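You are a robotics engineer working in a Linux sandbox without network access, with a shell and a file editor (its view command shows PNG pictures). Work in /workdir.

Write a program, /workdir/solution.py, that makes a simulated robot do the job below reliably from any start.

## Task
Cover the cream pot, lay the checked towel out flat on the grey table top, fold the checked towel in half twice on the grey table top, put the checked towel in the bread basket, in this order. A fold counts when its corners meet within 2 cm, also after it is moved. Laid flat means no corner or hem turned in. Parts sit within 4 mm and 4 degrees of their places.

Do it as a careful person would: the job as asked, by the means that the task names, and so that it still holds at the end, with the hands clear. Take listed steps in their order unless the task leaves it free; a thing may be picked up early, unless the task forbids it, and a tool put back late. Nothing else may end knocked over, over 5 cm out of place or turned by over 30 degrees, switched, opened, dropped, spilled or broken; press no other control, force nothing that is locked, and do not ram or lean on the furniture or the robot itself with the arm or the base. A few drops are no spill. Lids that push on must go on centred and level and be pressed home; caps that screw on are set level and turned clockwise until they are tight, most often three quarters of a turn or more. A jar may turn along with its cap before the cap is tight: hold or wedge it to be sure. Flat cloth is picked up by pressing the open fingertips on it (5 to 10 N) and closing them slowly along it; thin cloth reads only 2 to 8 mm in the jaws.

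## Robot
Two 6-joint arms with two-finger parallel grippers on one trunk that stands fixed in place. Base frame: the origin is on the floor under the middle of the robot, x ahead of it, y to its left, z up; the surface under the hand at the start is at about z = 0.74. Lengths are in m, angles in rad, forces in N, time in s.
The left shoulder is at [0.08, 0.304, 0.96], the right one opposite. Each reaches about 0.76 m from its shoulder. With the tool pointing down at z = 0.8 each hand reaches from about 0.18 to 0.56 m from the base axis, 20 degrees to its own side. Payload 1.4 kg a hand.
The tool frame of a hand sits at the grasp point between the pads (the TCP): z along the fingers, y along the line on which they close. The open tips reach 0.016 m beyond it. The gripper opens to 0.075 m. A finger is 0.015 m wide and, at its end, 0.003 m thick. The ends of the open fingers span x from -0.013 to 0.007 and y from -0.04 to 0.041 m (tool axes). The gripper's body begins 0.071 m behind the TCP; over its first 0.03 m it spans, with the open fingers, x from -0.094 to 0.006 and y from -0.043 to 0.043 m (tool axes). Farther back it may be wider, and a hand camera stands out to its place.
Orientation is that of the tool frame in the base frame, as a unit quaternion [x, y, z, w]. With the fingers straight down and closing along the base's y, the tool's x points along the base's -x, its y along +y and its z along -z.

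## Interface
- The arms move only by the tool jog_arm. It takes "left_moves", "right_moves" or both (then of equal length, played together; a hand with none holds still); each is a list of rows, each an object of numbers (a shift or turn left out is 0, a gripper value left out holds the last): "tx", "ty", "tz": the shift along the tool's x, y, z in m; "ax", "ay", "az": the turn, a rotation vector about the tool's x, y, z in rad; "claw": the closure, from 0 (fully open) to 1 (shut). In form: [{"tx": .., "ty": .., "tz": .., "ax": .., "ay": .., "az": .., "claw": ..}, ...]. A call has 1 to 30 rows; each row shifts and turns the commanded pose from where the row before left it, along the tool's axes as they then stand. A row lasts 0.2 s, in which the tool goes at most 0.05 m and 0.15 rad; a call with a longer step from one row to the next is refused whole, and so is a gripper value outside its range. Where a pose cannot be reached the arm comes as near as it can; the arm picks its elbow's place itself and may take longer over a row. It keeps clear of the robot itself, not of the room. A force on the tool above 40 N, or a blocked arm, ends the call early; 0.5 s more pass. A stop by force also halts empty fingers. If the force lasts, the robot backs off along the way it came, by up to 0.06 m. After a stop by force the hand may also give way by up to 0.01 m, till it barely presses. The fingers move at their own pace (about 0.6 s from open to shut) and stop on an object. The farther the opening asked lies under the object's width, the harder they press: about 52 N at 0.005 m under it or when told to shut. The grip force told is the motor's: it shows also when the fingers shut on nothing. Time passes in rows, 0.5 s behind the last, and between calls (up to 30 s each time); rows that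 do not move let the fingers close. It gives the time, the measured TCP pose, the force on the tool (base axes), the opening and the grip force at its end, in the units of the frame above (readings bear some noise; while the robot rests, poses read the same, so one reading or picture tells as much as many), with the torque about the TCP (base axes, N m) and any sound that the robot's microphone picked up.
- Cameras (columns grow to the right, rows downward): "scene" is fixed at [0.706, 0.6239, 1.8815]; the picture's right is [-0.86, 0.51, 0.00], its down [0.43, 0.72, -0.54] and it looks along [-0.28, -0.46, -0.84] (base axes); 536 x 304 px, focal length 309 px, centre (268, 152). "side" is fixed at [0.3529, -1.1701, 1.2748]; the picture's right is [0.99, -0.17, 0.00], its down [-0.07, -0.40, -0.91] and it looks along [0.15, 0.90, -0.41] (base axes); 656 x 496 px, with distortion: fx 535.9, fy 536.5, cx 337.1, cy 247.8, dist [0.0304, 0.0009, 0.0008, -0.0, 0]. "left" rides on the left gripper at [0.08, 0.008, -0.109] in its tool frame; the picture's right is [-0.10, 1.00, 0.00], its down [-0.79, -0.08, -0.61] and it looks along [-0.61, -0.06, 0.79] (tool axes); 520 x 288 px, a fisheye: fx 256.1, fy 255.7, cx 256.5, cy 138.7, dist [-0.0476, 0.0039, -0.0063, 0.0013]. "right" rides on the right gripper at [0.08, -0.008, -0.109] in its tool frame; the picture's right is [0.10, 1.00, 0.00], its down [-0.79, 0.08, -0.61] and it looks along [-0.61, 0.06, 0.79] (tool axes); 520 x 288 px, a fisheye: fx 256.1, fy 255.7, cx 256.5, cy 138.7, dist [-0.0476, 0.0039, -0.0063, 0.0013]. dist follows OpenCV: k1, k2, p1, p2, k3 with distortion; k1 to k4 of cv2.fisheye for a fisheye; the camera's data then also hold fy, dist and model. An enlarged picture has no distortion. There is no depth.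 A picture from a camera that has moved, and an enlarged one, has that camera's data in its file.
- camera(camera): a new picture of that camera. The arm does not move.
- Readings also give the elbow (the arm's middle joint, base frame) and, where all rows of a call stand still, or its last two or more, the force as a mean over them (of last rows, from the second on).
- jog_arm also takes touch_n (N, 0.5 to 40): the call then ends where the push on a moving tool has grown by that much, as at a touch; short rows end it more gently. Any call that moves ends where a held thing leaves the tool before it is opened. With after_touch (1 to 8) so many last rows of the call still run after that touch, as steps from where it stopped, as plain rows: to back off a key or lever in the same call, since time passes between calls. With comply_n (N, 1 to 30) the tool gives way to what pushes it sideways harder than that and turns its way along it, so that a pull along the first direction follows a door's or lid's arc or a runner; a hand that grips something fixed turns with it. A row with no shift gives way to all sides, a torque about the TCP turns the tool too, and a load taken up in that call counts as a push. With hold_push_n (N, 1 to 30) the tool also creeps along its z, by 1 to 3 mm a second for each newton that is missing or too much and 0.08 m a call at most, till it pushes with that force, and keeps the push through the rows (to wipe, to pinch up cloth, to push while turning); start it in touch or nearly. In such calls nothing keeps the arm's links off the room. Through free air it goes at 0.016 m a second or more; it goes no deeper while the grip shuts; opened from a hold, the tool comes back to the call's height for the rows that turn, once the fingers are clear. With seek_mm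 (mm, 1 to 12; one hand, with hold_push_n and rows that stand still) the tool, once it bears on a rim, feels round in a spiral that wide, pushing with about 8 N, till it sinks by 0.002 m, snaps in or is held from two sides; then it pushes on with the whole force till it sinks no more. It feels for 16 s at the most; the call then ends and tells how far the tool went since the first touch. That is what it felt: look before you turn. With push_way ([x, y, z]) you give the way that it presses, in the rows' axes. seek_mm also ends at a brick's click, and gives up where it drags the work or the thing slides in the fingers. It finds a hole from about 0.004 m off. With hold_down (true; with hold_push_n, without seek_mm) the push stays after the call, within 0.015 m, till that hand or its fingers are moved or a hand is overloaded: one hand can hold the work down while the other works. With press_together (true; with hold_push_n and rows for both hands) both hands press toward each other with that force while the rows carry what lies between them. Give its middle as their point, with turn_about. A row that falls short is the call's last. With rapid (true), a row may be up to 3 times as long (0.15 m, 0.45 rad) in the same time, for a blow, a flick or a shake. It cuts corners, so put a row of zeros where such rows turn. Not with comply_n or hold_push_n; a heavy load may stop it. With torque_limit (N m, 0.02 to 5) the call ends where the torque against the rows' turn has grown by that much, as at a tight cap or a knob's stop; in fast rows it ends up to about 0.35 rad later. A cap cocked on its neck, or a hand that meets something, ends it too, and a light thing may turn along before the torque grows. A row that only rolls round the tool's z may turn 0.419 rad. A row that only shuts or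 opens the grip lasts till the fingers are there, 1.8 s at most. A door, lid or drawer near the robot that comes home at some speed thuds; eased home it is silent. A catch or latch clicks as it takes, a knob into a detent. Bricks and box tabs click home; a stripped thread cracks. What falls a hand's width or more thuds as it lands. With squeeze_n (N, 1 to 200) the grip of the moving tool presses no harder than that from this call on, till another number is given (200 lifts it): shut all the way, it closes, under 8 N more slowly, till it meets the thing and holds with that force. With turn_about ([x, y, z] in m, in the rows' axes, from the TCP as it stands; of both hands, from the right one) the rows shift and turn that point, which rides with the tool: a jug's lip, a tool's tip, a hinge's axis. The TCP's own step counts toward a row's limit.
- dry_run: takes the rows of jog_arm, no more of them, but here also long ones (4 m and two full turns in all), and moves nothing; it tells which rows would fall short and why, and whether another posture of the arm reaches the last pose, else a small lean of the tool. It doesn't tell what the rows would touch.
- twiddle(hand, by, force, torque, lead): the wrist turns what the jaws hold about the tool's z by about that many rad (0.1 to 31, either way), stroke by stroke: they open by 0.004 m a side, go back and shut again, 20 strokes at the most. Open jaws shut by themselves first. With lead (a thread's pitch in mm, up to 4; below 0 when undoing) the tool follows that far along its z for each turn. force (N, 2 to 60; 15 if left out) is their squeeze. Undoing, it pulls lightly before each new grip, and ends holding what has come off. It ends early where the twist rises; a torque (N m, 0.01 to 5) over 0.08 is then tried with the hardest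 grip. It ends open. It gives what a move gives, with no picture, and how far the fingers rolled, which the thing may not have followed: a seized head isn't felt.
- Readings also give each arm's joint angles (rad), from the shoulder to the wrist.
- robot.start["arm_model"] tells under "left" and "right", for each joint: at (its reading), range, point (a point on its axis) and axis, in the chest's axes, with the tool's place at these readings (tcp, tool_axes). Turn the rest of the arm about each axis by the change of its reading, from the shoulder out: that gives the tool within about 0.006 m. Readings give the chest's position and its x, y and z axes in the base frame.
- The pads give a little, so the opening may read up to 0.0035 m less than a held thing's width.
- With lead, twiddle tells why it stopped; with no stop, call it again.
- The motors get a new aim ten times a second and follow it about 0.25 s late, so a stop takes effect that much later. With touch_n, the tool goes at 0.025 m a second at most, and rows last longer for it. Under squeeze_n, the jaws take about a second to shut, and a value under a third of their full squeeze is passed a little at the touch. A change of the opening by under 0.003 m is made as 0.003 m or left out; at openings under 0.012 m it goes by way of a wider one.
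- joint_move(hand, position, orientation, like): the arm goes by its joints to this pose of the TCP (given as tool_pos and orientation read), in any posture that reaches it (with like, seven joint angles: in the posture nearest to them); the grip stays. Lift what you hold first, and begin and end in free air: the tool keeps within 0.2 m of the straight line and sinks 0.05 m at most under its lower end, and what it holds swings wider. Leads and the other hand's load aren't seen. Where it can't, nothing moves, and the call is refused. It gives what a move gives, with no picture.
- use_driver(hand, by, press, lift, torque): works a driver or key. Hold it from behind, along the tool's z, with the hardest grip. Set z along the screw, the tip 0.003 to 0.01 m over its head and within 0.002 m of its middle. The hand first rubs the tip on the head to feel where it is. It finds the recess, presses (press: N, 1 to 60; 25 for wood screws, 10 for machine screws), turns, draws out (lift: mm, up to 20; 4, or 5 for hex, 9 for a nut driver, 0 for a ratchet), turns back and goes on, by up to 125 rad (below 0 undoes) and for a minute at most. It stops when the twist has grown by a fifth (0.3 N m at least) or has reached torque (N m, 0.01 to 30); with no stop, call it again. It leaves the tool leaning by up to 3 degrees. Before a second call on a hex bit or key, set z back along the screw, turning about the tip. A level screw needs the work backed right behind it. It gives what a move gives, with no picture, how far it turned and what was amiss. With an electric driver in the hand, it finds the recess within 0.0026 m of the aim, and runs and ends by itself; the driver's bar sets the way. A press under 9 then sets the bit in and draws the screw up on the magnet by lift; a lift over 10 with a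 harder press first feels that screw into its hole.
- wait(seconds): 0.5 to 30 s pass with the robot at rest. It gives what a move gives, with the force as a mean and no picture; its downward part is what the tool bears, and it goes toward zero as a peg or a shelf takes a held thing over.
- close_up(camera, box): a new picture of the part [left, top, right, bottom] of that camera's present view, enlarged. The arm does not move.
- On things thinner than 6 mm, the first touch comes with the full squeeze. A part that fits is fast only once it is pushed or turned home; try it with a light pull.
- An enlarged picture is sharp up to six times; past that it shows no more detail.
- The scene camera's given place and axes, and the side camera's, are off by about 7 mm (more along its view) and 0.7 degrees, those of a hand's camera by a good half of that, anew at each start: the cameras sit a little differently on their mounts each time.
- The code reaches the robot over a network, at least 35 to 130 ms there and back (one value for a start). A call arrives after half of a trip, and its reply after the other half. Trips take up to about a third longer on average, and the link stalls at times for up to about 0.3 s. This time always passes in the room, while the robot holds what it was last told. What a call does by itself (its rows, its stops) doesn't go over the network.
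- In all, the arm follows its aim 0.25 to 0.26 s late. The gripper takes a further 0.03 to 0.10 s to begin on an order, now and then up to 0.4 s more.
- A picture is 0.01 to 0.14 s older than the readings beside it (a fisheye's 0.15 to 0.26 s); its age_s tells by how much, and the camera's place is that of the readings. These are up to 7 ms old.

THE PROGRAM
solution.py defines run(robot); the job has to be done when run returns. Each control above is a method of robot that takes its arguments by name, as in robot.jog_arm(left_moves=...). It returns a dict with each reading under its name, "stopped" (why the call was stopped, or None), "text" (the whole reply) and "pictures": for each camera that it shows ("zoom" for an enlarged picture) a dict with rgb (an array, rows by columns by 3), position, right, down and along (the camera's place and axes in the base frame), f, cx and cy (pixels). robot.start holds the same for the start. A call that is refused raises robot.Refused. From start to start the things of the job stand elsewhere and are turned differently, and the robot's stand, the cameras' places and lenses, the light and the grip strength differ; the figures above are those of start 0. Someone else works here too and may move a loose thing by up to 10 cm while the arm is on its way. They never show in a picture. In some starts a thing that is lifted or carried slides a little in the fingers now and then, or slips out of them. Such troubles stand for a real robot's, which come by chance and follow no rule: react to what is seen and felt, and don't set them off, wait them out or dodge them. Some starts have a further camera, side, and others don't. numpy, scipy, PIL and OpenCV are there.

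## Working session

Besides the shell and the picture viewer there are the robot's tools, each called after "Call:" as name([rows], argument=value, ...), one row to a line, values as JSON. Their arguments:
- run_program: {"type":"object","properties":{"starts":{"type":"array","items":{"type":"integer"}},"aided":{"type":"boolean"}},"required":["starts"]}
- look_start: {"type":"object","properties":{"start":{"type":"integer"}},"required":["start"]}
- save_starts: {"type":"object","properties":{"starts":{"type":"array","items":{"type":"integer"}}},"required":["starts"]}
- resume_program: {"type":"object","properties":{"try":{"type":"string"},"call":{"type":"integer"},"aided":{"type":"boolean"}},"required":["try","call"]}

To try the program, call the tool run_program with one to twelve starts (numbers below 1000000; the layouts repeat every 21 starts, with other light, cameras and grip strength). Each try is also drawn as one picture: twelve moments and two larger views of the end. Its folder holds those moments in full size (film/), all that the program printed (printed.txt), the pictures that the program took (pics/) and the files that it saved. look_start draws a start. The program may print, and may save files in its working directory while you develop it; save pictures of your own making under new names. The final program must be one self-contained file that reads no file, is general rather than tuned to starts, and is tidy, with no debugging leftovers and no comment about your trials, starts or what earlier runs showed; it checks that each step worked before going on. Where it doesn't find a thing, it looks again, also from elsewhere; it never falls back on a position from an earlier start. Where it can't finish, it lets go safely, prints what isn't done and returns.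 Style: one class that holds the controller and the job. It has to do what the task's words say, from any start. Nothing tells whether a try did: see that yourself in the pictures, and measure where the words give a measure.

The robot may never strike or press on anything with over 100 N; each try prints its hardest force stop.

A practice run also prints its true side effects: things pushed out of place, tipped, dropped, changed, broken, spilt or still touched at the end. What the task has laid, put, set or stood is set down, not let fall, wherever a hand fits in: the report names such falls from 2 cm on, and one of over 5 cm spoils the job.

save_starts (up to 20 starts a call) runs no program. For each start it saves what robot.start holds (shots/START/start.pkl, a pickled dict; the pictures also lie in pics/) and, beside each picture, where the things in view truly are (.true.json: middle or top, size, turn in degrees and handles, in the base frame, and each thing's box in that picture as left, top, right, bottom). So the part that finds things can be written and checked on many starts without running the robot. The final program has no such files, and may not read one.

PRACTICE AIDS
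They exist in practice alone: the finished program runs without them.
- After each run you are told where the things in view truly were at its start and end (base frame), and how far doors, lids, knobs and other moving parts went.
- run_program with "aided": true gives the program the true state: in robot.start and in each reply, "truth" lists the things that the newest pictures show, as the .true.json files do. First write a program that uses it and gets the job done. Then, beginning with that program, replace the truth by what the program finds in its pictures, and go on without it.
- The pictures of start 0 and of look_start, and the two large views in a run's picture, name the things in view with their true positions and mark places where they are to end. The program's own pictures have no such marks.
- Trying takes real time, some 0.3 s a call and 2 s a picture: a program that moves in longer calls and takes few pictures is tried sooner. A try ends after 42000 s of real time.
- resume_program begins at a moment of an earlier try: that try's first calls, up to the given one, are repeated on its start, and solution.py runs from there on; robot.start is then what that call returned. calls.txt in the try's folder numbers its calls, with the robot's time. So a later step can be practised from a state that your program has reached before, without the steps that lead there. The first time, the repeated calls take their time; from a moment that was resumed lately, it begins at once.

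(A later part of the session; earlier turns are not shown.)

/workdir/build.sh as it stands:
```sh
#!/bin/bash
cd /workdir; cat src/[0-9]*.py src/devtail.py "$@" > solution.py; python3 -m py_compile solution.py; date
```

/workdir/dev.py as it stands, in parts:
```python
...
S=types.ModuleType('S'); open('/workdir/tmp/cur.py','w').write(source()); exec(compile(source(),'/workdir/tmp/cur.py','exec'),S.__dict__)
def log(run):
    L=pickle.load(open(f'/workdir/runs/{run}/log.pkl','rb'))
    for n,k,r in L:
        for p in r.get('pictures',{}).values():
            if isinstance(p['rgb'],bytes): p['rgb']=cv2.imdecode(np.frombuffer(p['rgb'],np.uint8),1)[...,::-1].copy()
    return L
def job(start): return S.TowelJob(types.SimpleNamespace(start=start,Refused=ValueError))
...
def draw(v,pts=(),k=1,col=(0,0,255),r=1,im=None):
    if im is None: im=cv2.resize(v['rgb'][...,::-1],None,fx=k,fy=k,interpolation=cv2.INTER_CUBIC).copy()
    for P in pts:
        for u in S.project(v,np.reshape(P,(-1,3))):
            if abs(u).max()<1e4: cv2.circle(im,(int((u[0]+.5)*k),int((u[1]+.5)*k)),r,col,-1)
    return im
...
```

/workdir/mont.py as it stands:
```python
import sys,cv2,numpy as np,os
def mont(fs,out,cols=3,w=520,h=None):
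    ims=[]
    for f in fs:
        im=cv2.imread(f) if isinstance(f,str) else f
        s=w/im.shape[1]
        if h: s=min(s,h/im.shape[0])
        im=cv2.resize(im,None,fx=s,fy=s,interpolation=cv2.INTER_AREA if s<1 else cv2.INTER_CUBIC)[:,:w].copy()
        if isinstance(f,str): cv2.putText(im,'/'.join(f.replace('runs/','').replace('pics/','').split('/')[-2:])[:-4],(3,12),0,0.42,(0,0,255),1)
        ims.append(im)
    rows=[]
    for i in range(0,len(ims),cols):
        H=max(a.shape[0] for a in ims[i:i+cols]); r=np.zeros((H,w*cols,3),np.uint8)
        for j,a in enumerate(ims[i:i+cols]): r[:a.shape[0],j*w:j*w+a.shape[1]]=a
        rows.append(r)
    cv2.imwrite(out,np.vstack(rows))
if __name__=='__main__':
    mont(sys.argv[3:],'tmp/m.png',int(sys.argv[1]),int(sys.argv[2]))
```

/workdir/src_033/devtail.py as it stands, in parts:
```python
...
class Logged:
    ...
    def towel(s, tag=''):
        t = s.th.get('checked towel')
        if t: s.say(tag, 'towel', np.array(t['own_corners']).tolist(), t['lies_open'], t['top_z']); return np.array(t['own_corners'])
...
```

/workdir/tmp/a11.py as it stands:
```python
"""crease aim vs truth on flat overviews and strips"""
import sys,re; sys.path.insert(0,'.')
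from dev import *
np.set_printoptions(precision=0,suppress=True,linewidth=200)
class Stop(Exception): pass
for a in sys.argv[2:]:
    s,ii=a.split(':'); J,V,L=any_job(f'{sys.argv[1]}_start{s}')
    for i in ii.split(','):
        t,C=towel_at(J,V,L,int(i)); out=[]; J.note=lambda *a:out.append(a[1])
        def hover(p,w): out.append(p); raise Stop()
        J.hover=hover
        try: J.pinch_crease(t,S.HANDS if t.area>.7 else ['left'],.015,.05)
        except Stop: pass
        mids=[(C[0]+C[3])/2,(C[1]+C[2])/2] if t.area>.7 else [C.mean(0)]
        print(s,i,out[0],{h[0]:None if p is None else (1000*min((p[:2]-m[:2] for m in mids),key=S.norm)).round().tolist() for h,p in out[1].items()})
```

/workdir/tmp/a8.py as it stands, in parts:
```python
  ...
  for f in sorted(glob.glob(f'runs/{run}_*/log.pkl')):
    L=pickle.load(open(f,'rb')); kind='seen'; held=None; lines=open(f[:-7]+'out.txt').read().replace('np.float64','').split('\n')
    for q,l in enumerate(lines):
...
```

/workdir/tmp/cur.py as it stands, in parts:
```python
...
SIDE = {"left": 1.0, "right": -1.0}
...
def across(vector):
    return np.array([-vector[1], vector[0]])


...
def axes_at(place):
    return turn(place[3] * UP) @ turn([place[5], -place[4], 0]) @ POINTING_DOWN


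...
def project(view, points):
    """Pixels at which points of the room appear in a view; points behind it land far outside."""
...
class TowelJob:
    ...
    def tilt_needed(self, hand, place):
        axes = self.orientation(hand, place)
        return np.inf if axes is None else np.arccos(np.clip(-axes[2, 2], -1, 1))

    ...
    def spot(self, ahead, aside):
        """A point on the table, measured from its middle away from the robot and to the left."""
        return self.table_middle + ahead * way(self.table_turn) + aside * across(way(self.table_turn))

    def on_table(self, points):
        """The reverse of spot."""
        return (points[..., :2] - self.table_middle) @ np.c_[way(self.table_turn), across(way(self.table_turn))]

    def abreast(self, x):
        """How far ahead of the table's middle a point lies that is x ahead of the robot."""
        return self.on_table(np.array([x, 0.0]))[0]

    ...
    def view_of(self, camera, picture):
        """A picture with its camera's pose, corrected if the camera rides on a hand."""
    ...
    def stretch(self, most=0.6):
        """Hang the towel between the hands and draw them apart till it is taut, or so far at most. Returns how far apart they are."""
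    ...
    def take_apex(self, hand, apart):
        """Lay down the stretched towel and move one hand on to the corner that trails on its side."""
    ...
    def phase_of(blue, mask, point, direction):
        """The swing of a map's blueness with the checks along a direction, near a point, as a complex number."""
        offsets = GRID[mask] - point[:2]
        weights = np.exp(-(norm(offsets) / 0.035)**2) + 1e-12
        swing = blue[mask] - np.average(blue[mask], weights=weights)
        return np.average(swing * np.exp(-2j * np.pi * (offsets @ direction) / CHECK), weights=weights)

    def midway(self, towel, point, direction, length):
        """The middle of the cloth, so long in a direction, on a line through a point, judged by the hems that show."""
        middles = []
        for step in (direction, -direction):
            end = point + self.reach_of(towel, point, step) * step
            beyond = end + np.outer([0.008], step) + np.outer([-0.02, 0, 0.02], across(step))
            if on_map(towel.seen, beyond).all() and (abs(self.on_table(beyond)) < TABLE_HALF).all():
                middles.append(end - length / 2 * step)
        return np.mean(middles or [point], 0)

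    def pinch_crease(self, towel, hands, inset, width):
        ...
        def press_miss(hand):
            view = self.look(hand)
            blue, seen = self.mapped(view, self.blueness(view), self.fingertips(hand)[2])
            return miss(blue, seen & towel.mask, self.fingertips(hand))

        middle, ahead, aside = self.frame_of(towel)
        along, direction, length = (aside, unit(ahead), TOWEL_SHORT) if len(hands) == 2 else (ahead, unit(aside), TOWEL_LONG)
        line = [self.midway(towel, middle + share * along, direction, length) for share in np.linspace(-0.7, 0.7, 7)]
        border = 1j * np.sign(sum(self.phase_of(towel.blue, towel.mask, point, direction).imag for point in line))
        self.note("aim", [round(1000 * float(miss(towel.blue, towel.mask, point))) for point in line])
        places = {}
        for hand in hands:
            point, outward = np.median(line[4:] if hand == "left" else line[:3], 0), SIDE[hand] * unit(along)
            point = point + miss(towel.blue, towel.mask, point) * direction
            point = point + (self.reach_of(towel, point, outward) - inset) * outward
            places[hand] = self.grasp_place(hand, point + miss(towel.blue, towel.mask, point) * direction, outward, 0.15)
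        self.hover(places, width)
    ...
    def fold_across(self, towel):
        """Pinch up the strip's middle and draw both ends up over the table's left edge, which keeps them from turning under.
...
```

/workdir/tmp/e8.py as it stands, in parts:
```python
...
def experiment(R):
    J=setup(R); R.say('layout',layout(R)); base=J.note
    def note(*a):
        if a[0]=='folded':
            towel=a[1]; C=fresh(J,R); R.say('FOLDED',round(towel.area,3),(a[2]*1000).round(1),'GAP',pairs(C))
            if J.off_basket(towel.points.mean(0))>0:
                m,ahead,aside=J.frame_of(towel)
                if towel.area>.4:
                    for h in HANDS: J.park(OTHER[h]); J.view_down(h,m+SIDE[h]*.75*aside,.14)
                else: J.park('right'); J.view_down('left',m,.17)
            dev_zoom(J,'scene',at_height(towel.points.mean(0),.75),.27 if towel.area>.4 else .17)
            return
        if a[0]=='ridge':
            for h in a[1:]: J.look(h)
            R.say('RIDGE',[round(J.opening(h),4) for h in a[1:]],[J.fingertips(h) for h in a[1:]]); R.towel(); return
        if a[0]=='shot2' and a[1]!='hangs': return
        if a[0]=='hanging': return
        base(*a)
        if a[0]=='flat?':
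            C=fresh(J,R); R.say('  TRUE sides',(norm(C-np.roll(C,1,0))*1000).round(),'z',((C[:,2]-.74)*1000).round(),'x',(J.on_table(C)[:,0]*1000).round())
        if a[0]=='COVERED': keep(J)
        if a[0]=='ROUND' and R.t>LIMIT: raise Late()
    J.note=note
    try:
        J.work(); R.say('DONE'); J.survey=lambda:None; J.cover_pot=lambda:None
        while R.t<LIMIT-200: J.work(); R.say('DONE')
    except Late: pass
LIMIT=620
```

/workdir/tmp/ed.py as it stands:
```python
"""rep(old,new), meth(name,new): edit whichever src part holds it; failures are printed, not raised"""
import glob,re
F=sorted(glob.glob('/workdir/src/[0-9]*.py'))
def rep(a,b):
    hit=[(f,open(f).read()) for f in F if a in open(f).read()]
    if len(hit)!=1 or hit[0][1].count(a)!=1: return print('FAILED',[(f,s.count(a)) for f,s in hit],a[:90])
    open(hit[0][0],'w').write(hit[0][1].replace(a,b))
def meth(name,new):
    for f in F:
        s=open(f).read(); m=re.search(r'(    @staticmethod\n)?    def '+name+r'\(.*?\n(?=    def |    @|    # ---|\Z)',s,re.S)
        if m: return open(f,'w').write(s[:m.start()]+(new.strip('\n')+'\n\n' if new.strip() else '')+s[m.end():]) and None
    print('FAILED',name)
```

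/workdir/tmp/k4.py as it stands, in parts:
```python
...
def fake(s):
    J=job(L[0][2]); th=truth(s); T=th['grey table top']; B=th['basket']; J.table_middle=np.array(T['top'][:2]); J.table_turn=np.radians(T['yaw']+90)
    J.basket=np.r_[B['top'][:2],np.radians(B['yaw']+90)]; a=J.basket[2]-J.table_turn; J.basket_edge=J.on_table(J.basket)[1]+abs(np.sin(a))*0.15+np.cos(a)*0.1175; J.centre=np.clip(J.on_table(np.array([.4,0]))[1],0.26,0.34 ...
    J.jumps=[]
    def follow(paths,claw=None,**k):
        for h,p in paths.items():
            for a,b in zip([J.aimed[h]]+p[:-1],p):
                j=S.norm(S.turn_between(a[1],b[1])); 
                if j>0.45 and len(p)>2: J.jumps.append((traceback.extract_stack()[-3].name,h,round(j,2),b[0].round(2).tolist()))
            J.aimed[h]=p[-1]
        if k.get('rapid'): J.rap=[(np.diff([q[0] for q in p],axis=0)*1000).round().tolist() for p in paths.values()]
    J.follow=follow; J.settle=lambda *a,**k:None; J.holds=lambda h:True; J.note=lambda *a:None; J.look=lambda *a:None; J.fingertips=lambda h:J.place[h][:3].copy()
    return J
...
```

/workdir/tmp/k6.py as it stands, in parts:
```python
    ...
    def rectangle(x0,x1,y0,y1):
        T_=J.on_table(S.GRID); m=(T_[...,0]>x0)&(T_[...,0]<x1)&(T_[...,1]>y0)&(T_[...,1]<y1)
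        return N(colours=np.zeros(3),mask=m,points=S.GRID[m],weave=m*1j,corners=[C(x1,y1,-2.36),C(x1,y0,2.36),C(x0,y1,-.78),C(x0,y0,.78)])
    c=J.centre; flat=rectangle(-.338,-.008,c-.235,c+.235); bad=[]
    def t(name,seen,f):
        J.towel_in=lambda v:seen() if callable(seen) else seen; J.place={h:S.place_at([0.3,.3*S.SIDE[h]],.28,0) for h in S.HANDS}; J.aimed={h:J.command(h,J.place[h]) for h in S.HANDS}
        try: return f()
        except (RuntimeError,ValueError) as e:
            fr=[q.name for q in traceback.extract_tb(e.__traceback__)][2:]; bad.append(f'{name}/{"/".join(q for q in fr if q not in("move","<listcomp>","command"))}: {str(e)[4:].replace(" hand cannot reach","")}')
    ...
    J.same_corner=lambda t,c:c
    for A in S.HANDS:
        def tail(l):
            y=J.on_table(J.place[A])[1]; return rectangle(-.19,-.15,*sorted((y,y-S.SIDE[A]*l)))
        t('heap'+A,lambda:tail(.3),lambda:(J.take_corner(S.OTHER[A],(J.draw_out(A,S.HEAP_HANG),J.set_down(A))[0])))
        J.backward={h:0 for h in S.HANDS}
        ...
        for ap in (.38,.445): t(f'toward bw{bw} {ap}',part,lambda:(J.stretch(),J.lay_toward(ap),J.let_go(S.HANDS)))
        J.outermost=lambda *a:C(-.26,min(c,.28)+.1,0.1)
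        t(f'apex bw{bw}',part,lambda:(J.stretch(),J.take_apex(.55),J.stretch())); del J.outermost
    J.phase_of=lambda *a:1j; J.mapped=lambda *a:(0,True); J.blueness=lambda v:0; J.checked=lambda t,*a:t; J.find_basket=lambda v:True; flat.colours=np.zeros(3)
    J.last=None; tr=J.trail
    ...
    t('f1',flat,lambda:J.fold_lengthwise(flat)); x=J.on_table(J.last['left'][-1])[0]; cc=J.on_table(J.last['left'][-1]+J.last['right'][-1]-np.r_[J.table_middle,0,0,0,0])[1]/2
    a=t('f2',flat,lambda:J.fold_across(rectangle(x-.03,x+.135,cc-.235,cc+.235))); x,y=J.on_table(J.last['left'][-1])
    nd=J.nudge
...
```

View /workdir/tmp/m.png

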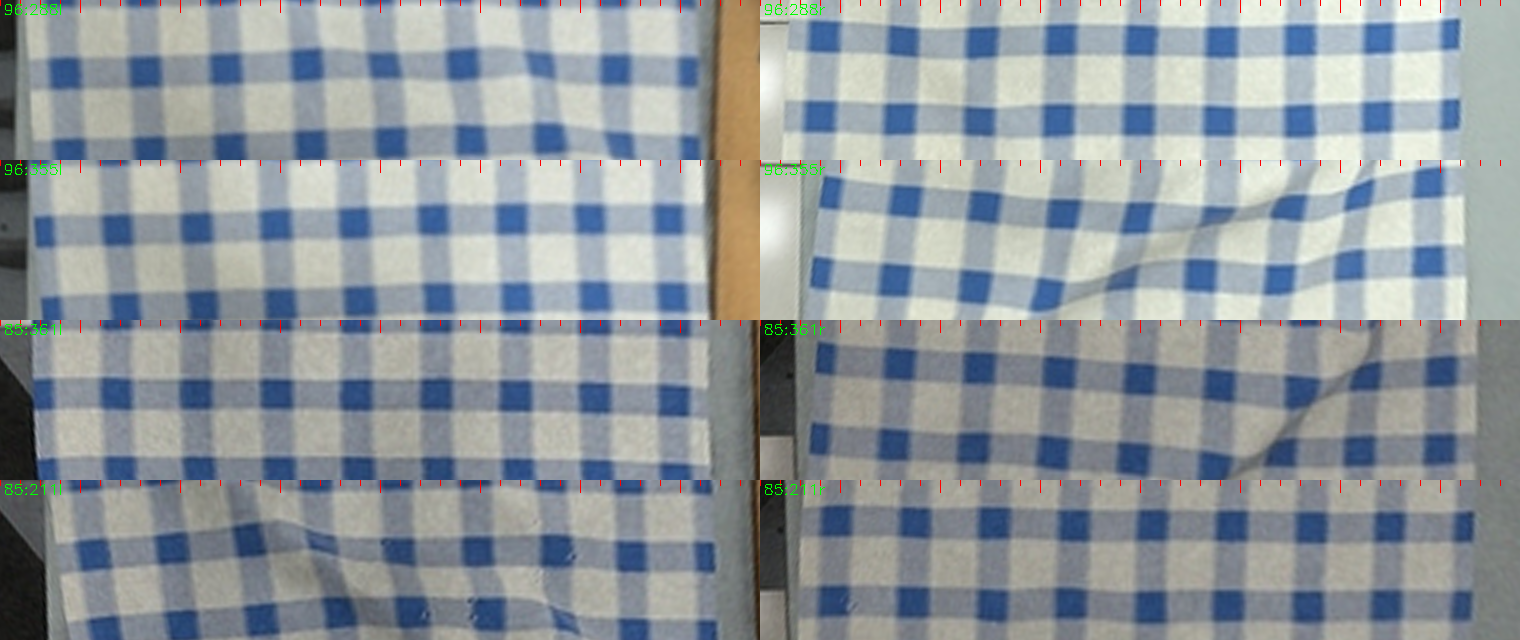

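```bash
cd /workdir; export OMP_NUM_THREADS=1; python3 - <<'E'
import sys; sys.path.insert(0,'tmp')
from ed import *
rep("end - length / 2 * step","end - (length / 2 + 0.004) * step")
rep("border = 1j * np.sign(sum(self.phase_of(towel.blue, towel.mask, point, direction).imag for point in line))","border = np.exp(1.33j * np.sign(sum(self.phase_of(towel.blue, towel.mask, point, direction).imag for point in line)))")
s=open('tmp/k4.py').read()
s=s.replace("0.26,0.345); J.board_edge=.003;","0.29,0.345); J.board_edge=.003; J.board=np.r_[J.spot(.05,.355),J.table_turn]; J.lane=max(-.17,J.abreast(.35)); J.inset2=.04;")
open('tmp/k4.py','w').write(s)
s=open('tmp/k6.py').read()
s=s.replace("return N(colours=np.zeros(3),","return N(seen=m|True,blue=0,area=1,")
s=s.replace("""        J.outermost=lambda *a:C(-.26,min(c,.28)+.1,0.1)
        t(f'apex bw{bw}',part,lambda:(J.stretch(),J.take_apex(.55),J.stretch())); del J.outermost
""","""        for A in S.HANDS:
            J.outermost=lambda *a:C(-.28,min(c,.28)+.1*S.SIDE[A],0.1*S.SIDE[A])
            t(f'apex {A} bw{bw}',flat,lambda:(J.stretch(),J.take_apex(A,.55),J.stretch())); del J.outermost
""")
s=s.replace("J.phase_of=lambda *a:1j;","J.reach_of=lambda t,p,d:((t.points-p)[abs((t.points-p)@S.across(d))<.02]@d).max(); J.level=lambda h:0; J.phase_of=lambda *a:np.exp(1.33j);")
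s=s.replace("a=t('f2',flat,lambda:J.fold_across(rectangle(x-.03,x+.135,cc-.235,cc+.235))); x,y=J.on_table(J.last['left'][-1])","""for J.inset2 in (.02,.06,.04): t(f'f2 {J.inset2}',flat,lambda:J.fold_across(rectangle(x-.03,x+.135,cc-.235,cc+.235))); info.append([(round(J.tilt_needed('left',p)-np.arccos(-S.axes_at(p)[2,2]),2)) for p in J.last['left']]+[J.last['left'][-1].round(2).tolist()])
    x,y=J.on_table(J.last['left'][-1]); x-=.043""")
open('tmp/k6.py','w').write(s)
E
python3 tmp/a11.py 028 85:180,361 86:307 89:247 90:304 96:170,288,355; python3 tmp/k6.py 2>&1 | sed 's/np.float64//g' | cut -c1-330
```

```text
85 180 [-1, 0, -1, -4, -2, -2, 2] {'l': [5.0, -20.0], 'r': [-2.0, 9.0]}
85 361 [8, 8, 2, -1, 1, 1, 3] {'l': [4.0, -10.0], 'r': [6.0, 15.0]}
86 307 [10, 6, 4, 4, 3, 2, 0] {'l': [-3.0, -14.0], 'r': [-1.0, 9.0]}
89 247 [5, 3, -2, -3, 0, 0, 2] {'l': [-3.0, -7.0], 'r': [2.0, 14.0]}
90 304 [3, 1, -2, -5, -4, -8, -18] {'l': [-11.0, 12.0], 'r': [1.0, 22.0]}
96 170 [-1, -1, -2, -8, -3, 0, 0] {'l': [-6.0, -13.0], 'r': [-2.0, 13.0]}
96 288 [0, -2, -4, -17, -1, -1, 2] {'l': [-7.0, -13.0], 'r': [-1.0, 15.0]}
96 355 [15, 8, 1, 4, 2, 3, 4] {'l': [-6.0, -10.0], 'r': [4.0, 23.0]}
0
    [ 0.485 -0.025]
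    [[True, True, False, False], [(0.0), (-0.2), (-0.07), (0.0), (-0.01), [0.42, 0.08, 0.76, -0.25, 0.0, 0.6]], [(0.05), (0.0), (0.0), (0.0), (-0.05), [0.39, 0.08, 0.76, 0.0, 0.0, 0.6]], [(0.02), (-0.05), (0.0), (0.0), (-0.04), [0.42, 0.08, 0.76, -0.11, 0.0, 0.6]], (1.1), (1.1), (0.0)]
    jumps []
1
    [ 0.585 -0.225]
    [[True, True, True, True], [(0.0), (0.0), (0.0), (0.0), (-0.0), [0.52, 0.07, 0.76, -0.01, 0.05, 0.6]], [(0.0), (0.0), (0.0), (0.0), (-0.09), [0.44, 0.07, 0.76, 0.0, 0.0, 0.6]], [(0.0), (0.0), (0.0), (0.0), (-0.07), [0.48, 0.07, 0.76, 0.0, 0.0, 0.6]], (1.1), (1.1), (0.0)]
    jumps []
2
    [ 0.635 -0.175]
    [[True, True, True, True], [(0.0), (0.0), (0.0), (0.0), (0.13), [0.57, 0.08, 0.76, -0.06, 0.25, 0.6]], [(0.0), (0.0), (0.0), (0.0), (-0.01), [0.5, 0.08, 0.76, 0.0, 0.1, 0.6]], [(0.0), (0.0), (0.0), (0.0), (0.08), [0.55, 0.08, 0.76, 0.0, 0.2, 0.6]], (1.1), (1.1), (0.0)]
    jumps []
4
    [ 0.535 -0.375]
    [[True, True, True, True], [(0.0), (-0.2), (-0.02), (0.0), (-0.01), [0.47, -0.08, 0.76, -0.01, 0.1, 0.6]], [(0.0), (0.0), (0.0), (0.0), (-0.21), [0.39, -0.08, 0.76, 0.0, 0.0, 0.6]], [(0.0), (0.0), (0.0), (0.0), (-0.14), [0.43, -0.08, 0.76, 0.0, 0.0, 0.6]], (1.1), (1.1), (0.15)]
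    jumps []
6
    [ 0.585 -0.125]
    [[True, True, True, True], [(0.0), (0.0), (0.0), (0.0), (0.0), [0.52, 0.08, 0.76, -0.11, 0.0, 0.6]], [(0.04), (0.0), (0.0), (0.0), (-0.08), [0.46, 0.08, 0.76, 0.0, 0.0, 0.6]], [(0.0), (0.0), (0.0), (0.0), (-0.04), [0.52, 0.08, 0.76, 0.0, 0.0, 0.6]], (1.1), (1.1), (0.0)]
    jumps []
12
    [ 0.535 -0.075]
    [[True, True, True, True], [(0.0), (-0.1), (0.0), (0.0), (-0.04), [0.47, 0.08, 0.76, -0.15, 0.0, 0.6]], [(0.04), (0.0), (0.0), (0.0), (-0.06), [0.42, 0.08, 0.76, 0.0, 0.0, 0.6]], [(0.0), (0.0), (0.0), (0.0), (-0.07), [0.47, 0.08, 0.76, -0.03, 0.0, 0.6]], (1.1), (1.1), (0.0)]
    jumps []
13
    [ 0.535 -0.175]
    [[True, True, True, True], [(0.0), (-0.1), (0.0), (0.0), (-0.06), [0.47, 0.08, 0.76, -0.06, 0.0, 0.6]], [(0.0), (0.0), (0.0), (0.0), (-0.05), [0.4, 0.08, 0.76, 0.0, 0.0, 0.6]], [(0.0), (0.0), (0.0), (0.0), (-0.08), [0.45, 0.08, 0.76, 0.0, 0.0, 0.6]], (1.1), (1.1), (0.0)]
    jumps []
14
    [ 0.585 -0.025]
    [[True, True, True, True], [(0.0), (0.0), (0.0), (0.0), (0.02), [0.52, 0.08, 0.76, -0.18, 0.0, 0.6]], [(0.15), (0.0), (0.0), (0.0), (-0.08), [0.48, 0.08, 0.76, 0.0, 0.0, 0.6]], [(0.06), (0.0), (0.0), (0.0), (-0.01), [0.52, 0.08, 0.76, -0.06, 0.0, 0.6]], (1.1), (1.1), (0.0)]
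    jumps ["('lay', 'right', (0.45), [0.39, 0.08, 0.96])"]
15
    [ 0.485 -0.125]
    [[True, True, False, False], [(0.0), (-0.2), (-0.04), (0.0), (-0.02), [0.42, 0.08, 0.76, -0.19, 0.0, 0.6]], [(0.0), (0.0), (0.0), (0.0), (-0.03), [0.37, 0.08, 0.76, 0.0, 0.0, 0.6]], [(0.0), (-0.05), (0.0), (0.0), (-0.06), [0.42, 0.08, 0.76, -0.05, 0.0, 0.6]], (1.1), (1.1), (0.0)]
    jumps []
```

```bash
cd /workdir; export OMP_NUM_THREADS=1; python3 - <<'E'
import sys; sys.path.insert(0,'.')
from dev import *
L=log('028_start84'); J=job(L[0][2]); ims=[]
for c,k in (('scene',3),('side',2)):
    if c not in L[0][2]['pictures']: continue
    v=J.view_of(c,L[0][2]['pictures'][c])
    im=draw(v,[[[.15,y,z] for y in np.arange(-.5,.51,.1)] for z in (.8,.89)],k=k,r=3)
    u=(S.project(v,[.15,0,.85])*k).astype(int); ims.append(im[max(u[1]-300,0):u[1]+300,max(u[0]-400,0):u[0]+400])
mont(ims,'tmp/m.png',2,760)
E
```

```text
(no output)
```

View /workdir/tmp/m.png

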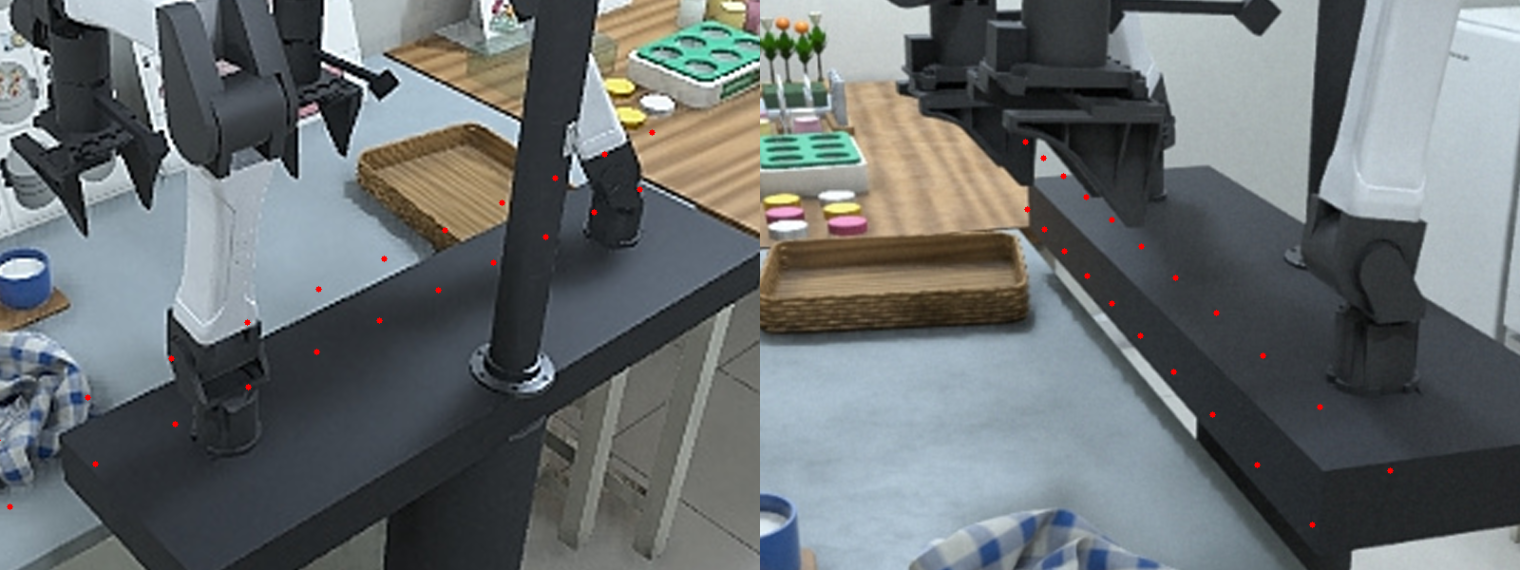

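```bash
cd /workdir; sed -i "s/J=setup(R); R.say('layout',layout(R)); base=J.note/J=setup(R); n=layout(R); J.inset2={0:.04,15:.02,18:.055,4:.02,8:.04,2:.055,1:.02,6:.04,9:.055,12:.02,13:.04,14:.055}.get(n,.04); R.say('layout',n,J.inset2); base=J.note/; s/^LIMIT=620/LIMIT=560/" tmp/e8.py; ./build.sh tmp/base.py tmp/e8.py; python3 -m pyflakes tmp/cur.py 2>/dev/null | head
```

```text
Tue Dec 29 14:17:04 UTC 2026
```

Call:
run_program(starts=[105,120,123,109,113,107,106,111,114,117,118,119], aided=true)

```text
start 105: the program ran to its end; ended at 573 s after 358 calls; force stops 0; side effects: none; picture: runs/034_start105/film.png
truly, at the start (base frame, m): sour cream lid middle [0.564, 0.436, 0.765], turned 175.0 degrees; checked towel middle [0.34, 0.402, 0.764], its own corners [[0.261, 0.333, 0.741], [0.258, 0.469, 0.741], [0.307, 0.421, 0.779], [0.361, 0.315, 0.741]], 23% lying open; grey table top top [0.485, -0.025, 0.74], turned -90.0 degrees; basket top [0.345, -0.363, 0.745], turned -99.0 degrees; sour cream pot middle [0.535, 0.28, 0.775], turned -90.0 degrees; serving board middle [0.535, 0.33, 0.744], turned -90.0 degrees; bread basket middle [0.345, -0.363, 0.762], turned -99.0 degrees
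truly, at the end (base frame, m): sour cream lid middle [0.537, 0.279, 0.814], turned 161.0 degrees; checked towel middle [0.321, 0.272, 0.743], its own corners [[0.457, 0.031, 0.741], [0.489, 0.479, 0.763], [0.171, 0.515, 0.741], [0.177, 0.037, 0.742]], 89% lying open; grey table top top [0.485, -0.025, 0.74], turned -90.0 degrees; basket top [0.345, -0.363, 0.745], turned -99.0 degrees; serving board middle [0.535, 0.33, 0.744], turned -90.0 degrees; sour cream pot middle [0.535, 0.28, 0.775], turned -90.0 degrees

start 120: the program ran to its end; ended at 565 s after 356 calls; force stops 0; side effects: none; picture: runs/034_start120/film.png
truly, at the start (base frame, m): sour cream lid middle [0.497, 0.336, 0.765], turned 163.0 degrees; checked towel middle [0.305, 0.372, 0.763], its own corners [[0.214, 0.316, 0.741], [0.216, 0.463, 0.753], [0.29, 0.398, 0.779], [0.321, 0.267, 0.778]], 21% lying open; grey table top top [0.485, -0.125, 0.74], turned -90.0 degrees; basket top [0.304, -0.402, 0.745], turned -90.0 degrees; sour cream pot middle [0.535, 0.18, 0.775], turned -90.0 degrees; serving board middle [0.535, 0.23, 0.744], turned -90.0 degrees; bread basket middle [0.304, -0.402, 0.762], turned -90.0 degrees
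truly, at the end (base frame, m): sour cream lid middle [0.534, 0.178, 0.814], turned 146.0 degrees; checked towel middle [0.296, 0.119, 0.751], its own corners [[0.299, -0.086, 0.743], [0.327, 0.119, 0.761], [0.364, 0.329, 0.742], [0.389, -0.023, 0.741]], 29% lying open; grey table top top [0.485, -0.125, 0.74], turned -90.0 degrees; basket top [0.304, -0.402, 0.745], turned -90.0 degrees; serving board middle [0.535, 0.23, 0.744], turned -90.0 degrees; sour cream pot middle [0.535, 0.18, 0.775], turned -90.0 degrees; bread basket middle [0.304, -0.402, 0.762], turned -90.0 degrees

start 123: the program ran to its end; ended at 749 s after 465 calls; force stops 0; side effects: none; picture: runs/034_start123/film.png
truly, at the start (base frame, m): sour cream lid middle [0.593, 0.278, 0.765], turned -79.0 degrees; checked towel middle [0.35, 0.368, 0.763], its own corners [[0.262, 0.322, 0.741], [0.286, 0.446, 0.741], [0.324, 0.396, 0.781], [0.37, 0.261, 0.751]], 22% lying open; grey table top top [0.485, -0.125, 0.74], turned -90.0 degrees; basket top [0.345, -0.514, 0.745], turned -99.0 degrees; sour cream pot middle [0.535, 0.18, 0.775], turned -90.0 degrees; serving board middle [0.535, 0.23, 0.744], turned -90.0 degrees
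truly, at the end (base frame, m): sour cream lid middle [0.537, 0.179, 0.814], turned -90.0 degrees; checked towel middle [0.339, -0.518, 0.749], its own corners [[0.449, -0.566, 0.751], [0.437, -0.614, 0.746], [0.44, -0.614, 0.754], [0.445, -0.602, 0.748]], 26% lying open; grey table top top [0.485, -0.125, 0.74], turned -90.0 degrees; basket top [0.345, -0.514, 0.745], turned -99.0 degrees; bread basket middle [0.345, -0.514, 0.762], turned -99.0 degrees; serving board middle [0.535, 0.23, 0.744], turned -90.0 degrees; sour cream pot middle [0.535, 0.18, 0.775], turned -90.0 degrees

start 109: the program ran to its end; ended at 611 s after 353 calls; force stops 0; side effects: none; picture: runs/034_start109/film.png
truly, at the start (base frame, m): sour cream lid middle [0.647, 0.035, 0.764], turned -70.0 degrees; checked towel middle [0.376, 0.101, 0.765], its own corners [[0.293, 0.037, 0.741], [0.307, 0.173, 0.741], [0.348, 0.123, 0.782], [0.389, -0.002, 0.744]], 19% lying open; grey table top top [0.535, -0.375, 0.74], turned -90.0 degrees; basket top [0.401, -0.687, 0.745], turned -73.0 degrees; sour cream pot middle [0.585, -0.07, 0.775], turned -90.0 degrees
truly, at the end (base frame, m): sour cream lid middle [0.584, -0.071, 0.814], turned -83.0 degrees; checked towel middle [0.365, -0.019, 0.746], its own corners [[0.25, -0.231, 0.743], [0.272, 0.19, 0.766], [0.51, 0.213, 0.741], [0.481, -0.232, 0.741]], 67% lying open; grey table top top [0.535, -0.375, 0.74], turned -90.0 degrees; basket top [0.401, -0.687, 0.745], turned -73.0 degrees; sour cream pot middle [0.585, -0.07, 0.775], turned -89.0 degrees

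start 113: the program ran to its end; ended at 566 s after 333 calls; force stops 0; side effects: none; picture: runs/034_start113/film.png
truly, at the start (base frame, m): sour cream lid middle [0.641, 0.042, 0.765], turned 25.0 degrees; checked towel middle [0.365, 0.053, 0.764], its own corners [[0.256, 0.026, 0.741], [0.322, 0.152, 0.741], [0.36, 0.068, 0.792], [0.345, -0.033, 0.759]], 21% lying open; grey table top top [0.535, -0.375, 0.74], turned -90.0 degrees; basket top [0.395, -0.688, 0.745], turned -96.0 degrees; sour cream pot middle [0.585, -0.07, 0.775], turned -90.0 degrees; serving board middle [0.585, -0.02, 0.744], turned -90.0 degrees
truly, at the end (base frame, m): sour cream lid middle [0.585, -0.069, 0.814], turned 7.0 degrees; checked towel middle [0.331, -0.034, 0.74], its own corners [[0.191, -0.285, 0.745], [0.165, 0.181, 0.707], [0.472, 0.221, 0.741], [0.522, -0.25, 0.749]], 96% lying open; grey table top top [0.535, -0.375, 0.74], turned -90.0 degrees; basket top [0.395, -0.688, 0.745], turned -96.0 degrees; sour cream pot middle [0.584, -0.07, 0.775], turned -87.0 degrees
truly, parts that move: pink bun box left inner wall turns from 90 (shut) to 0 (open) degrees: 0 at the start, 0 to 0 on the way, 0 at the end; pink bun box left wall top turns from 90 (shut) to 0 (open) degrees: 0 at the start, 0 to 0 on the way, 0 at the end; pink bun box left outer wall turns from 90 (shut) to 0 (open) degrees: 0 at the start, 0 to 0 on the way, 0 at the end; pink bun box left front ear turns from 90 (shut) to 0 (open) degrees: -0 at the start, -0 to -0 on the way, -0 at the end; pink bun box front wall turns from 90 (shut) to 0 (open) degrees: 0 at the start, 0 to 0 on the way, 0 at the end

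start 107: the program ran to its end; ended at 572 s after 352 calls; force stops 0; side effects: none; picture: runs/034_start107/film.png
truly, at the start (base frame, m): sour cream lid middle [0.734, 0.29, 0.764], turned -97.0 degrees; checked towel middle [0.494, 0.298, 0.765], its own corners [[0.417, 0.232, 0.741], [0.419, 0.377, 0.742], [0.475, 0.317, 0.791], [0.504, 0.199, 0.75]], 19% lying open; grey table top top [0.635, -0.175, 0.74], turned -90.0 degrees; basket top [0.483, -0.496, 0.745], turned -96.0 degrees; sour cream pot middle [0.685, 0.13, 0.775], turned -90.0 degrees; serving board middle [0.685, 0.18, 0.744], turned -90.0 degrees
truly, at the end (base frame, m): sour cream lid middle [0.687, 0.131, 0.814], turned -109.0 degrees; checked towel middle [0.486, -0.495, 0.75], its own corners [[0.596, -0.578, 0.746], [0.599, -0.571, 0.752], [0.593, -0.585, 0.752], [0.554, -0.558, 0.746]], 26% lying open; grey table top top [0.635, -0.175, 0.74], turned -90.0 degrees; basket top [0.483, -0.496, 0.745], turned -96.0 degrees; bread basket middle [0.483, -0.496, 0.762], turned -96.0 degrees

start 106: the program ran to its end; ended at 438 s after 285 calls; force stops 0; side effects: none; picture: runs/034_start106/film.png
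truly, at the start (base frame, m): sour cream lid middle [0.595, 0.196, 0.767], turned -108.0 degrees; checked towel middle [0.429, 0.197, 0.764], its own corners [[0.343, 0.136, 0.75], [0.361, 0.273, 0.742], [0.41, 0.223, 0.783], [0.452, 0.095, 0.771]], 20% lying open; grey table top top [0.585, -0.225, 0.74], turned -90.0 degrees; basket top [0.451, -0.518, 0.745], turned -104.0 degrees; sour cream pot middle [0.634, 0.08, 0.775], turned -90.0 degrees; serving board middle [0.635, 0.13, 0.744], turned -90.0 degrees
truly, at the end (base frame, m): sour cream lid middle [0.634, 0.078, 0.814], turned -118.0 degrees; checked towel middle [0.454, -0.528, 0.752], its own corners [[0.559, -0.614, 0.75], [0.543, -0.631, 0.746], [0.523, -0.651, 0.762], [0.566, -0.583, 0.746]], 27% lying open; grey table top top [0.585, -0.225, 0.74], turned -90.0 degrees; basket top [0.451, -0.518, 0.745], turned -104.0 degrees; bread basket middle [0.451, -0.518, 0.762], turned -104.0 degrees

start 111: the program ran to its end; ended at 620 s after 377 calls; force stops 0; side effects: none; picture: runs/034_start111/film.png
truly, at the start (base frame, m): sour cream lid middle [0.656, 0.304, 0.767], turned -143.0 degrees; checked towel middle [0.411, 0.262, 0.763], its own corners [[0.313, 0.238, 0.741], [0.366, 0.377, 0.742], [0.41, 0.296, 0.783], [0.383, 0.166, 0.757]], 21% lying open; grey table top top [0.585, -0.125, 0.74], turned -90.0 degrees; basket top [0.441, -0.395, 0.745], turned -68.0 degrees; sour cream pot middle [0.635, 0.18, 0.775], turned -90.0 degrees; serving board middle [0.635, 0.23, 0.744], turned -90.0 degrees
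truly, at the end (base frame, m): sour cream lid middle [0.639, 0.179, 0.814], turned -156.0 degrees; checked towel middle [0.452, -0.389, 0.754], its own corners [[0.577, -0.419, 0.757], [0.525, -0.333, 0.746], [0.604, -0.406, 0.761], [0.578, -0.401, 0.759]], 26% lying open; grey table top top [0.585, -0.125, 0.74], turned -90.0 degrees; basket top [0.441, -0.395, 0.745], turned -68.0 degrees; bread basket middle [0.441, -0.395, 0.762], turned -68.0 degrees
truly, parts that move: pink bun box left front ear turns from 90 (shut) to 0 (open) degrees: -0 at the start, -0 to -0 on the way, -0 at the end; pink bun box left inner wall turns from 90 (shut) to 0 (open) degrees: 0 at the start, 0 to 0 on the way, 0 at the end; pink bun box left wall top turns from 90 (shut) to 0 (open) degrees: 0 at the start, 0 to 0 on the way, 0 at the end; pink bun box left outer wall turns from 90 (shut) to 0 (open) degrees: 0 at the start, 0 to 0 on the way, 0 at the end; pink bun box left back ear turns from 90 (shut) to 0 (open) degrees: 0 at the start, 0 to 0 on the way, 0 at the end; pink bun box left lid wing turns from 90 (shut) to 0 (open) degrees: 0 at the start, 0 to 0 on the way, 0 at the end

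start 114: the program ran to its end; ended at 577 s after 349 calls; force stops 0; side effects: none; picture: runs/034_start114/film.png
truly, at the start (base frame, m): sour cream lid middle [0.694, 0.303, 0.764], turned 160.0 degrees; checked towel middle [0.399, 0.267, 0.763], its own corners [[0.3, 0.24, 0.741], [0.358, 0.357, 0.741], [0.392, 0.288, 0.792], [0.379, 0.156, 0.764]], 21% lying open; grey table top top [0.585, -0.125, 0.74], turned -90.0 degrees; basket top [0.411, -0.423, 0.745], turned -93.0 degrees; sour cream pot middle [0.635, 0.18, 0.775], turned -90.0 degrees; serving board middle [0.635, 0.23, 0.744], turned -90.0 degrees
truly, at the end (base frame, m): sour cream lid middle [0.634, 0.18, 0.814], turned 146.0 degrees; checked towel middle [0.433, 0.175, 0.744], its own corners [[0.585, -0.05, 0.748], [0.584, 0.397, 0.741], [0.309, 0.416, 0.762], [0.26, -0.048, 0.741]], 86% lying open; grey table top top [0.585, -0.125, 0.74], turned -90.0 degrees; basket top [0.411, -0.423, 0.745], turned -93.0 degrees; serving board middle [0.635, 0.23, 0.744], turned -90.0 degrees; sour cream pot middle [0.635, 0.18, 0.775], turned -90.0 degrees

start 117: the program ran to its end; ended at 437 s after 274 calls; force stops 0; side effects: none; picture: runs/034_start117/film.png
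truly, at the start (base frame, m): sour cream lid middle [0.605, 0.341, 0.767], turned -136.0 degrees; checked towel middle [0.402, 0.344, 0.763], its own corners [[0.329, 0.272, 0.741], [0.31, 0.407, 0.745], [0.363, 0.37, 0.787], [0.438, 0.247, 0.776]], 21% lying open; grey table top top [0.535, -0.075, 0.74], turned -90.0 degrees; basket top [0.373, -0.436, 0.745], turned -82.0 degrees; sour cream pot middle [0.585, 0.23, 0.775], turned -90.0 degrees; serving board middle [0.585, 0.28, 0.744], turned -90.0 degrees
truly, at the end (base frame, m): sour cream lid middle [0.587, 0.231, 0.814], turned -148.0 degrees; checked towel middle [0.381, -0.437, 0.75], its own corners [[0.519, -0.476, 0.763], [0.499, -0.492, 0.763], [0.497, -0.515, 0.757], [0.488, -0.488, 0.76]], 28% lying open; grey table top top [0.535, -0.075, 0.74], turned -90.0 degrees; basket top [0.373, -0.436, 0.745], turned -82.0 degrees; bread basket middle [0.373, -0.436, 0.762], turned -82.0 degrees; serving board middle [0.585, 0.28, 0.744], turned -90.0 degrees; sour cream pot middle [0.585, 0.23, 0.775], turned -90.0 degrees; kefir jar lid middle [0.42, -0.732, 0.747], turned 90.0 degrees

start 118: the program ran to its end; ended at 457 s after 286 calls; force stops 0; side effects: none; picture: runs/034_start118/film.png
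truly, at the start (base frame, m): sour cream lid middle [0.579, 0.261, 0.767], turned -54.0 degrees; checked towel middle [0.373, 0.228, 0.761], its own corners [[0.3, 0.151, 0.741], [0.269, 0.294, 0.749], [0.339, 0.243, 0.779], [0.424, 0.129, 0.771]], 23% lying open; grey table top top [0.535, -0.175, 0.74], turned -90.0 degrees; basket top [0.391, -0.447, 0.745], turned -96.0 degrees; sour cream pot middle [0.585, 0.13, 0.775], turned -90.0 degrees; serving board middle [0.585, 0.18, 0.744], turned -90.0 degrees
truly, at the end (base frame, m): sour cream lid middle [0.587, 0.128, 0.814], turned -67.0 degrees; checked towel middle [0.382, -0.457, 0.749], its own corners [[0.502, -0.556, 0.75], [0.49, -0.527, 0.748], [0.487, -0.535, 0.749], [0.426, -0.486, 0.746]], 28% lying open; grey table top top [0.535, -0.175, 0.74], turned -90.0 degrees; basket top [0.391, -0.447, 0.745], turned -96.0 degrees; bread basket middle [0.391, -0.447, 0.762], turned -96.0 degrees

start 119: the program ran to its end; ended at 540 s after 329 calls; force stops 0; side effects: none; picture: runs/034_start119/film.png
truly, at the start (base frame, m): sour cream lid middle [0.693, 0.396, 0.765], turned -153.0 degrees; checked towel middle [0.405, 0.43, 0.762], its own corners [[0.308, 0.393, 0.741], [0.342, 0.51, 0.741], [0.373, 0.464, 0.777], [0.413, 0.333, 0.741]], 27% lying open; grey table top top [0.585, -0.025, 0.74], turned -90.0 degrees; basket top [0.41, -0.324, 0.745], turned -92.0 degrees; sour cream pot middle [0.635, 0.28, 0.775], turned -90.0 degrees; bread basket middle [0.41, -0.324, 0.762], turned -92.0 degrees; serving board middle [0.635, 0.33, 0.744], turned -90.0 degrees
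truly, at the end (base frame, m): sour cream lid middle [0.636, 0.281, 0.814], turned -165.0 degrees; checked towel middle [0.411, -0.33, 0.75], its own corners [[0.518, -0.411, 0.749], [0.532, -0.336, 0.753], [0.554, -0.4, 0.749], [0.521, -0.408, 0.75]], 27% lying open; grey table top top [0.585, -0.025, 0.74], turned -90.0 degrees; basket top [0.41, -0.324, 0.745], turned -92.0 degrees; bread basket middle [0.41, -0.324, 0.762], turned -92.0 degrees; kefir jar lid middle [0.47, -0.682, 0.747], turned 90.0 degrees; sour cream pot middle [0.635, 0.28, 0.775], turned -90.0 degrees; serving board middle [0.635, 0.33, 0.744], turned -90.0 degrees
```

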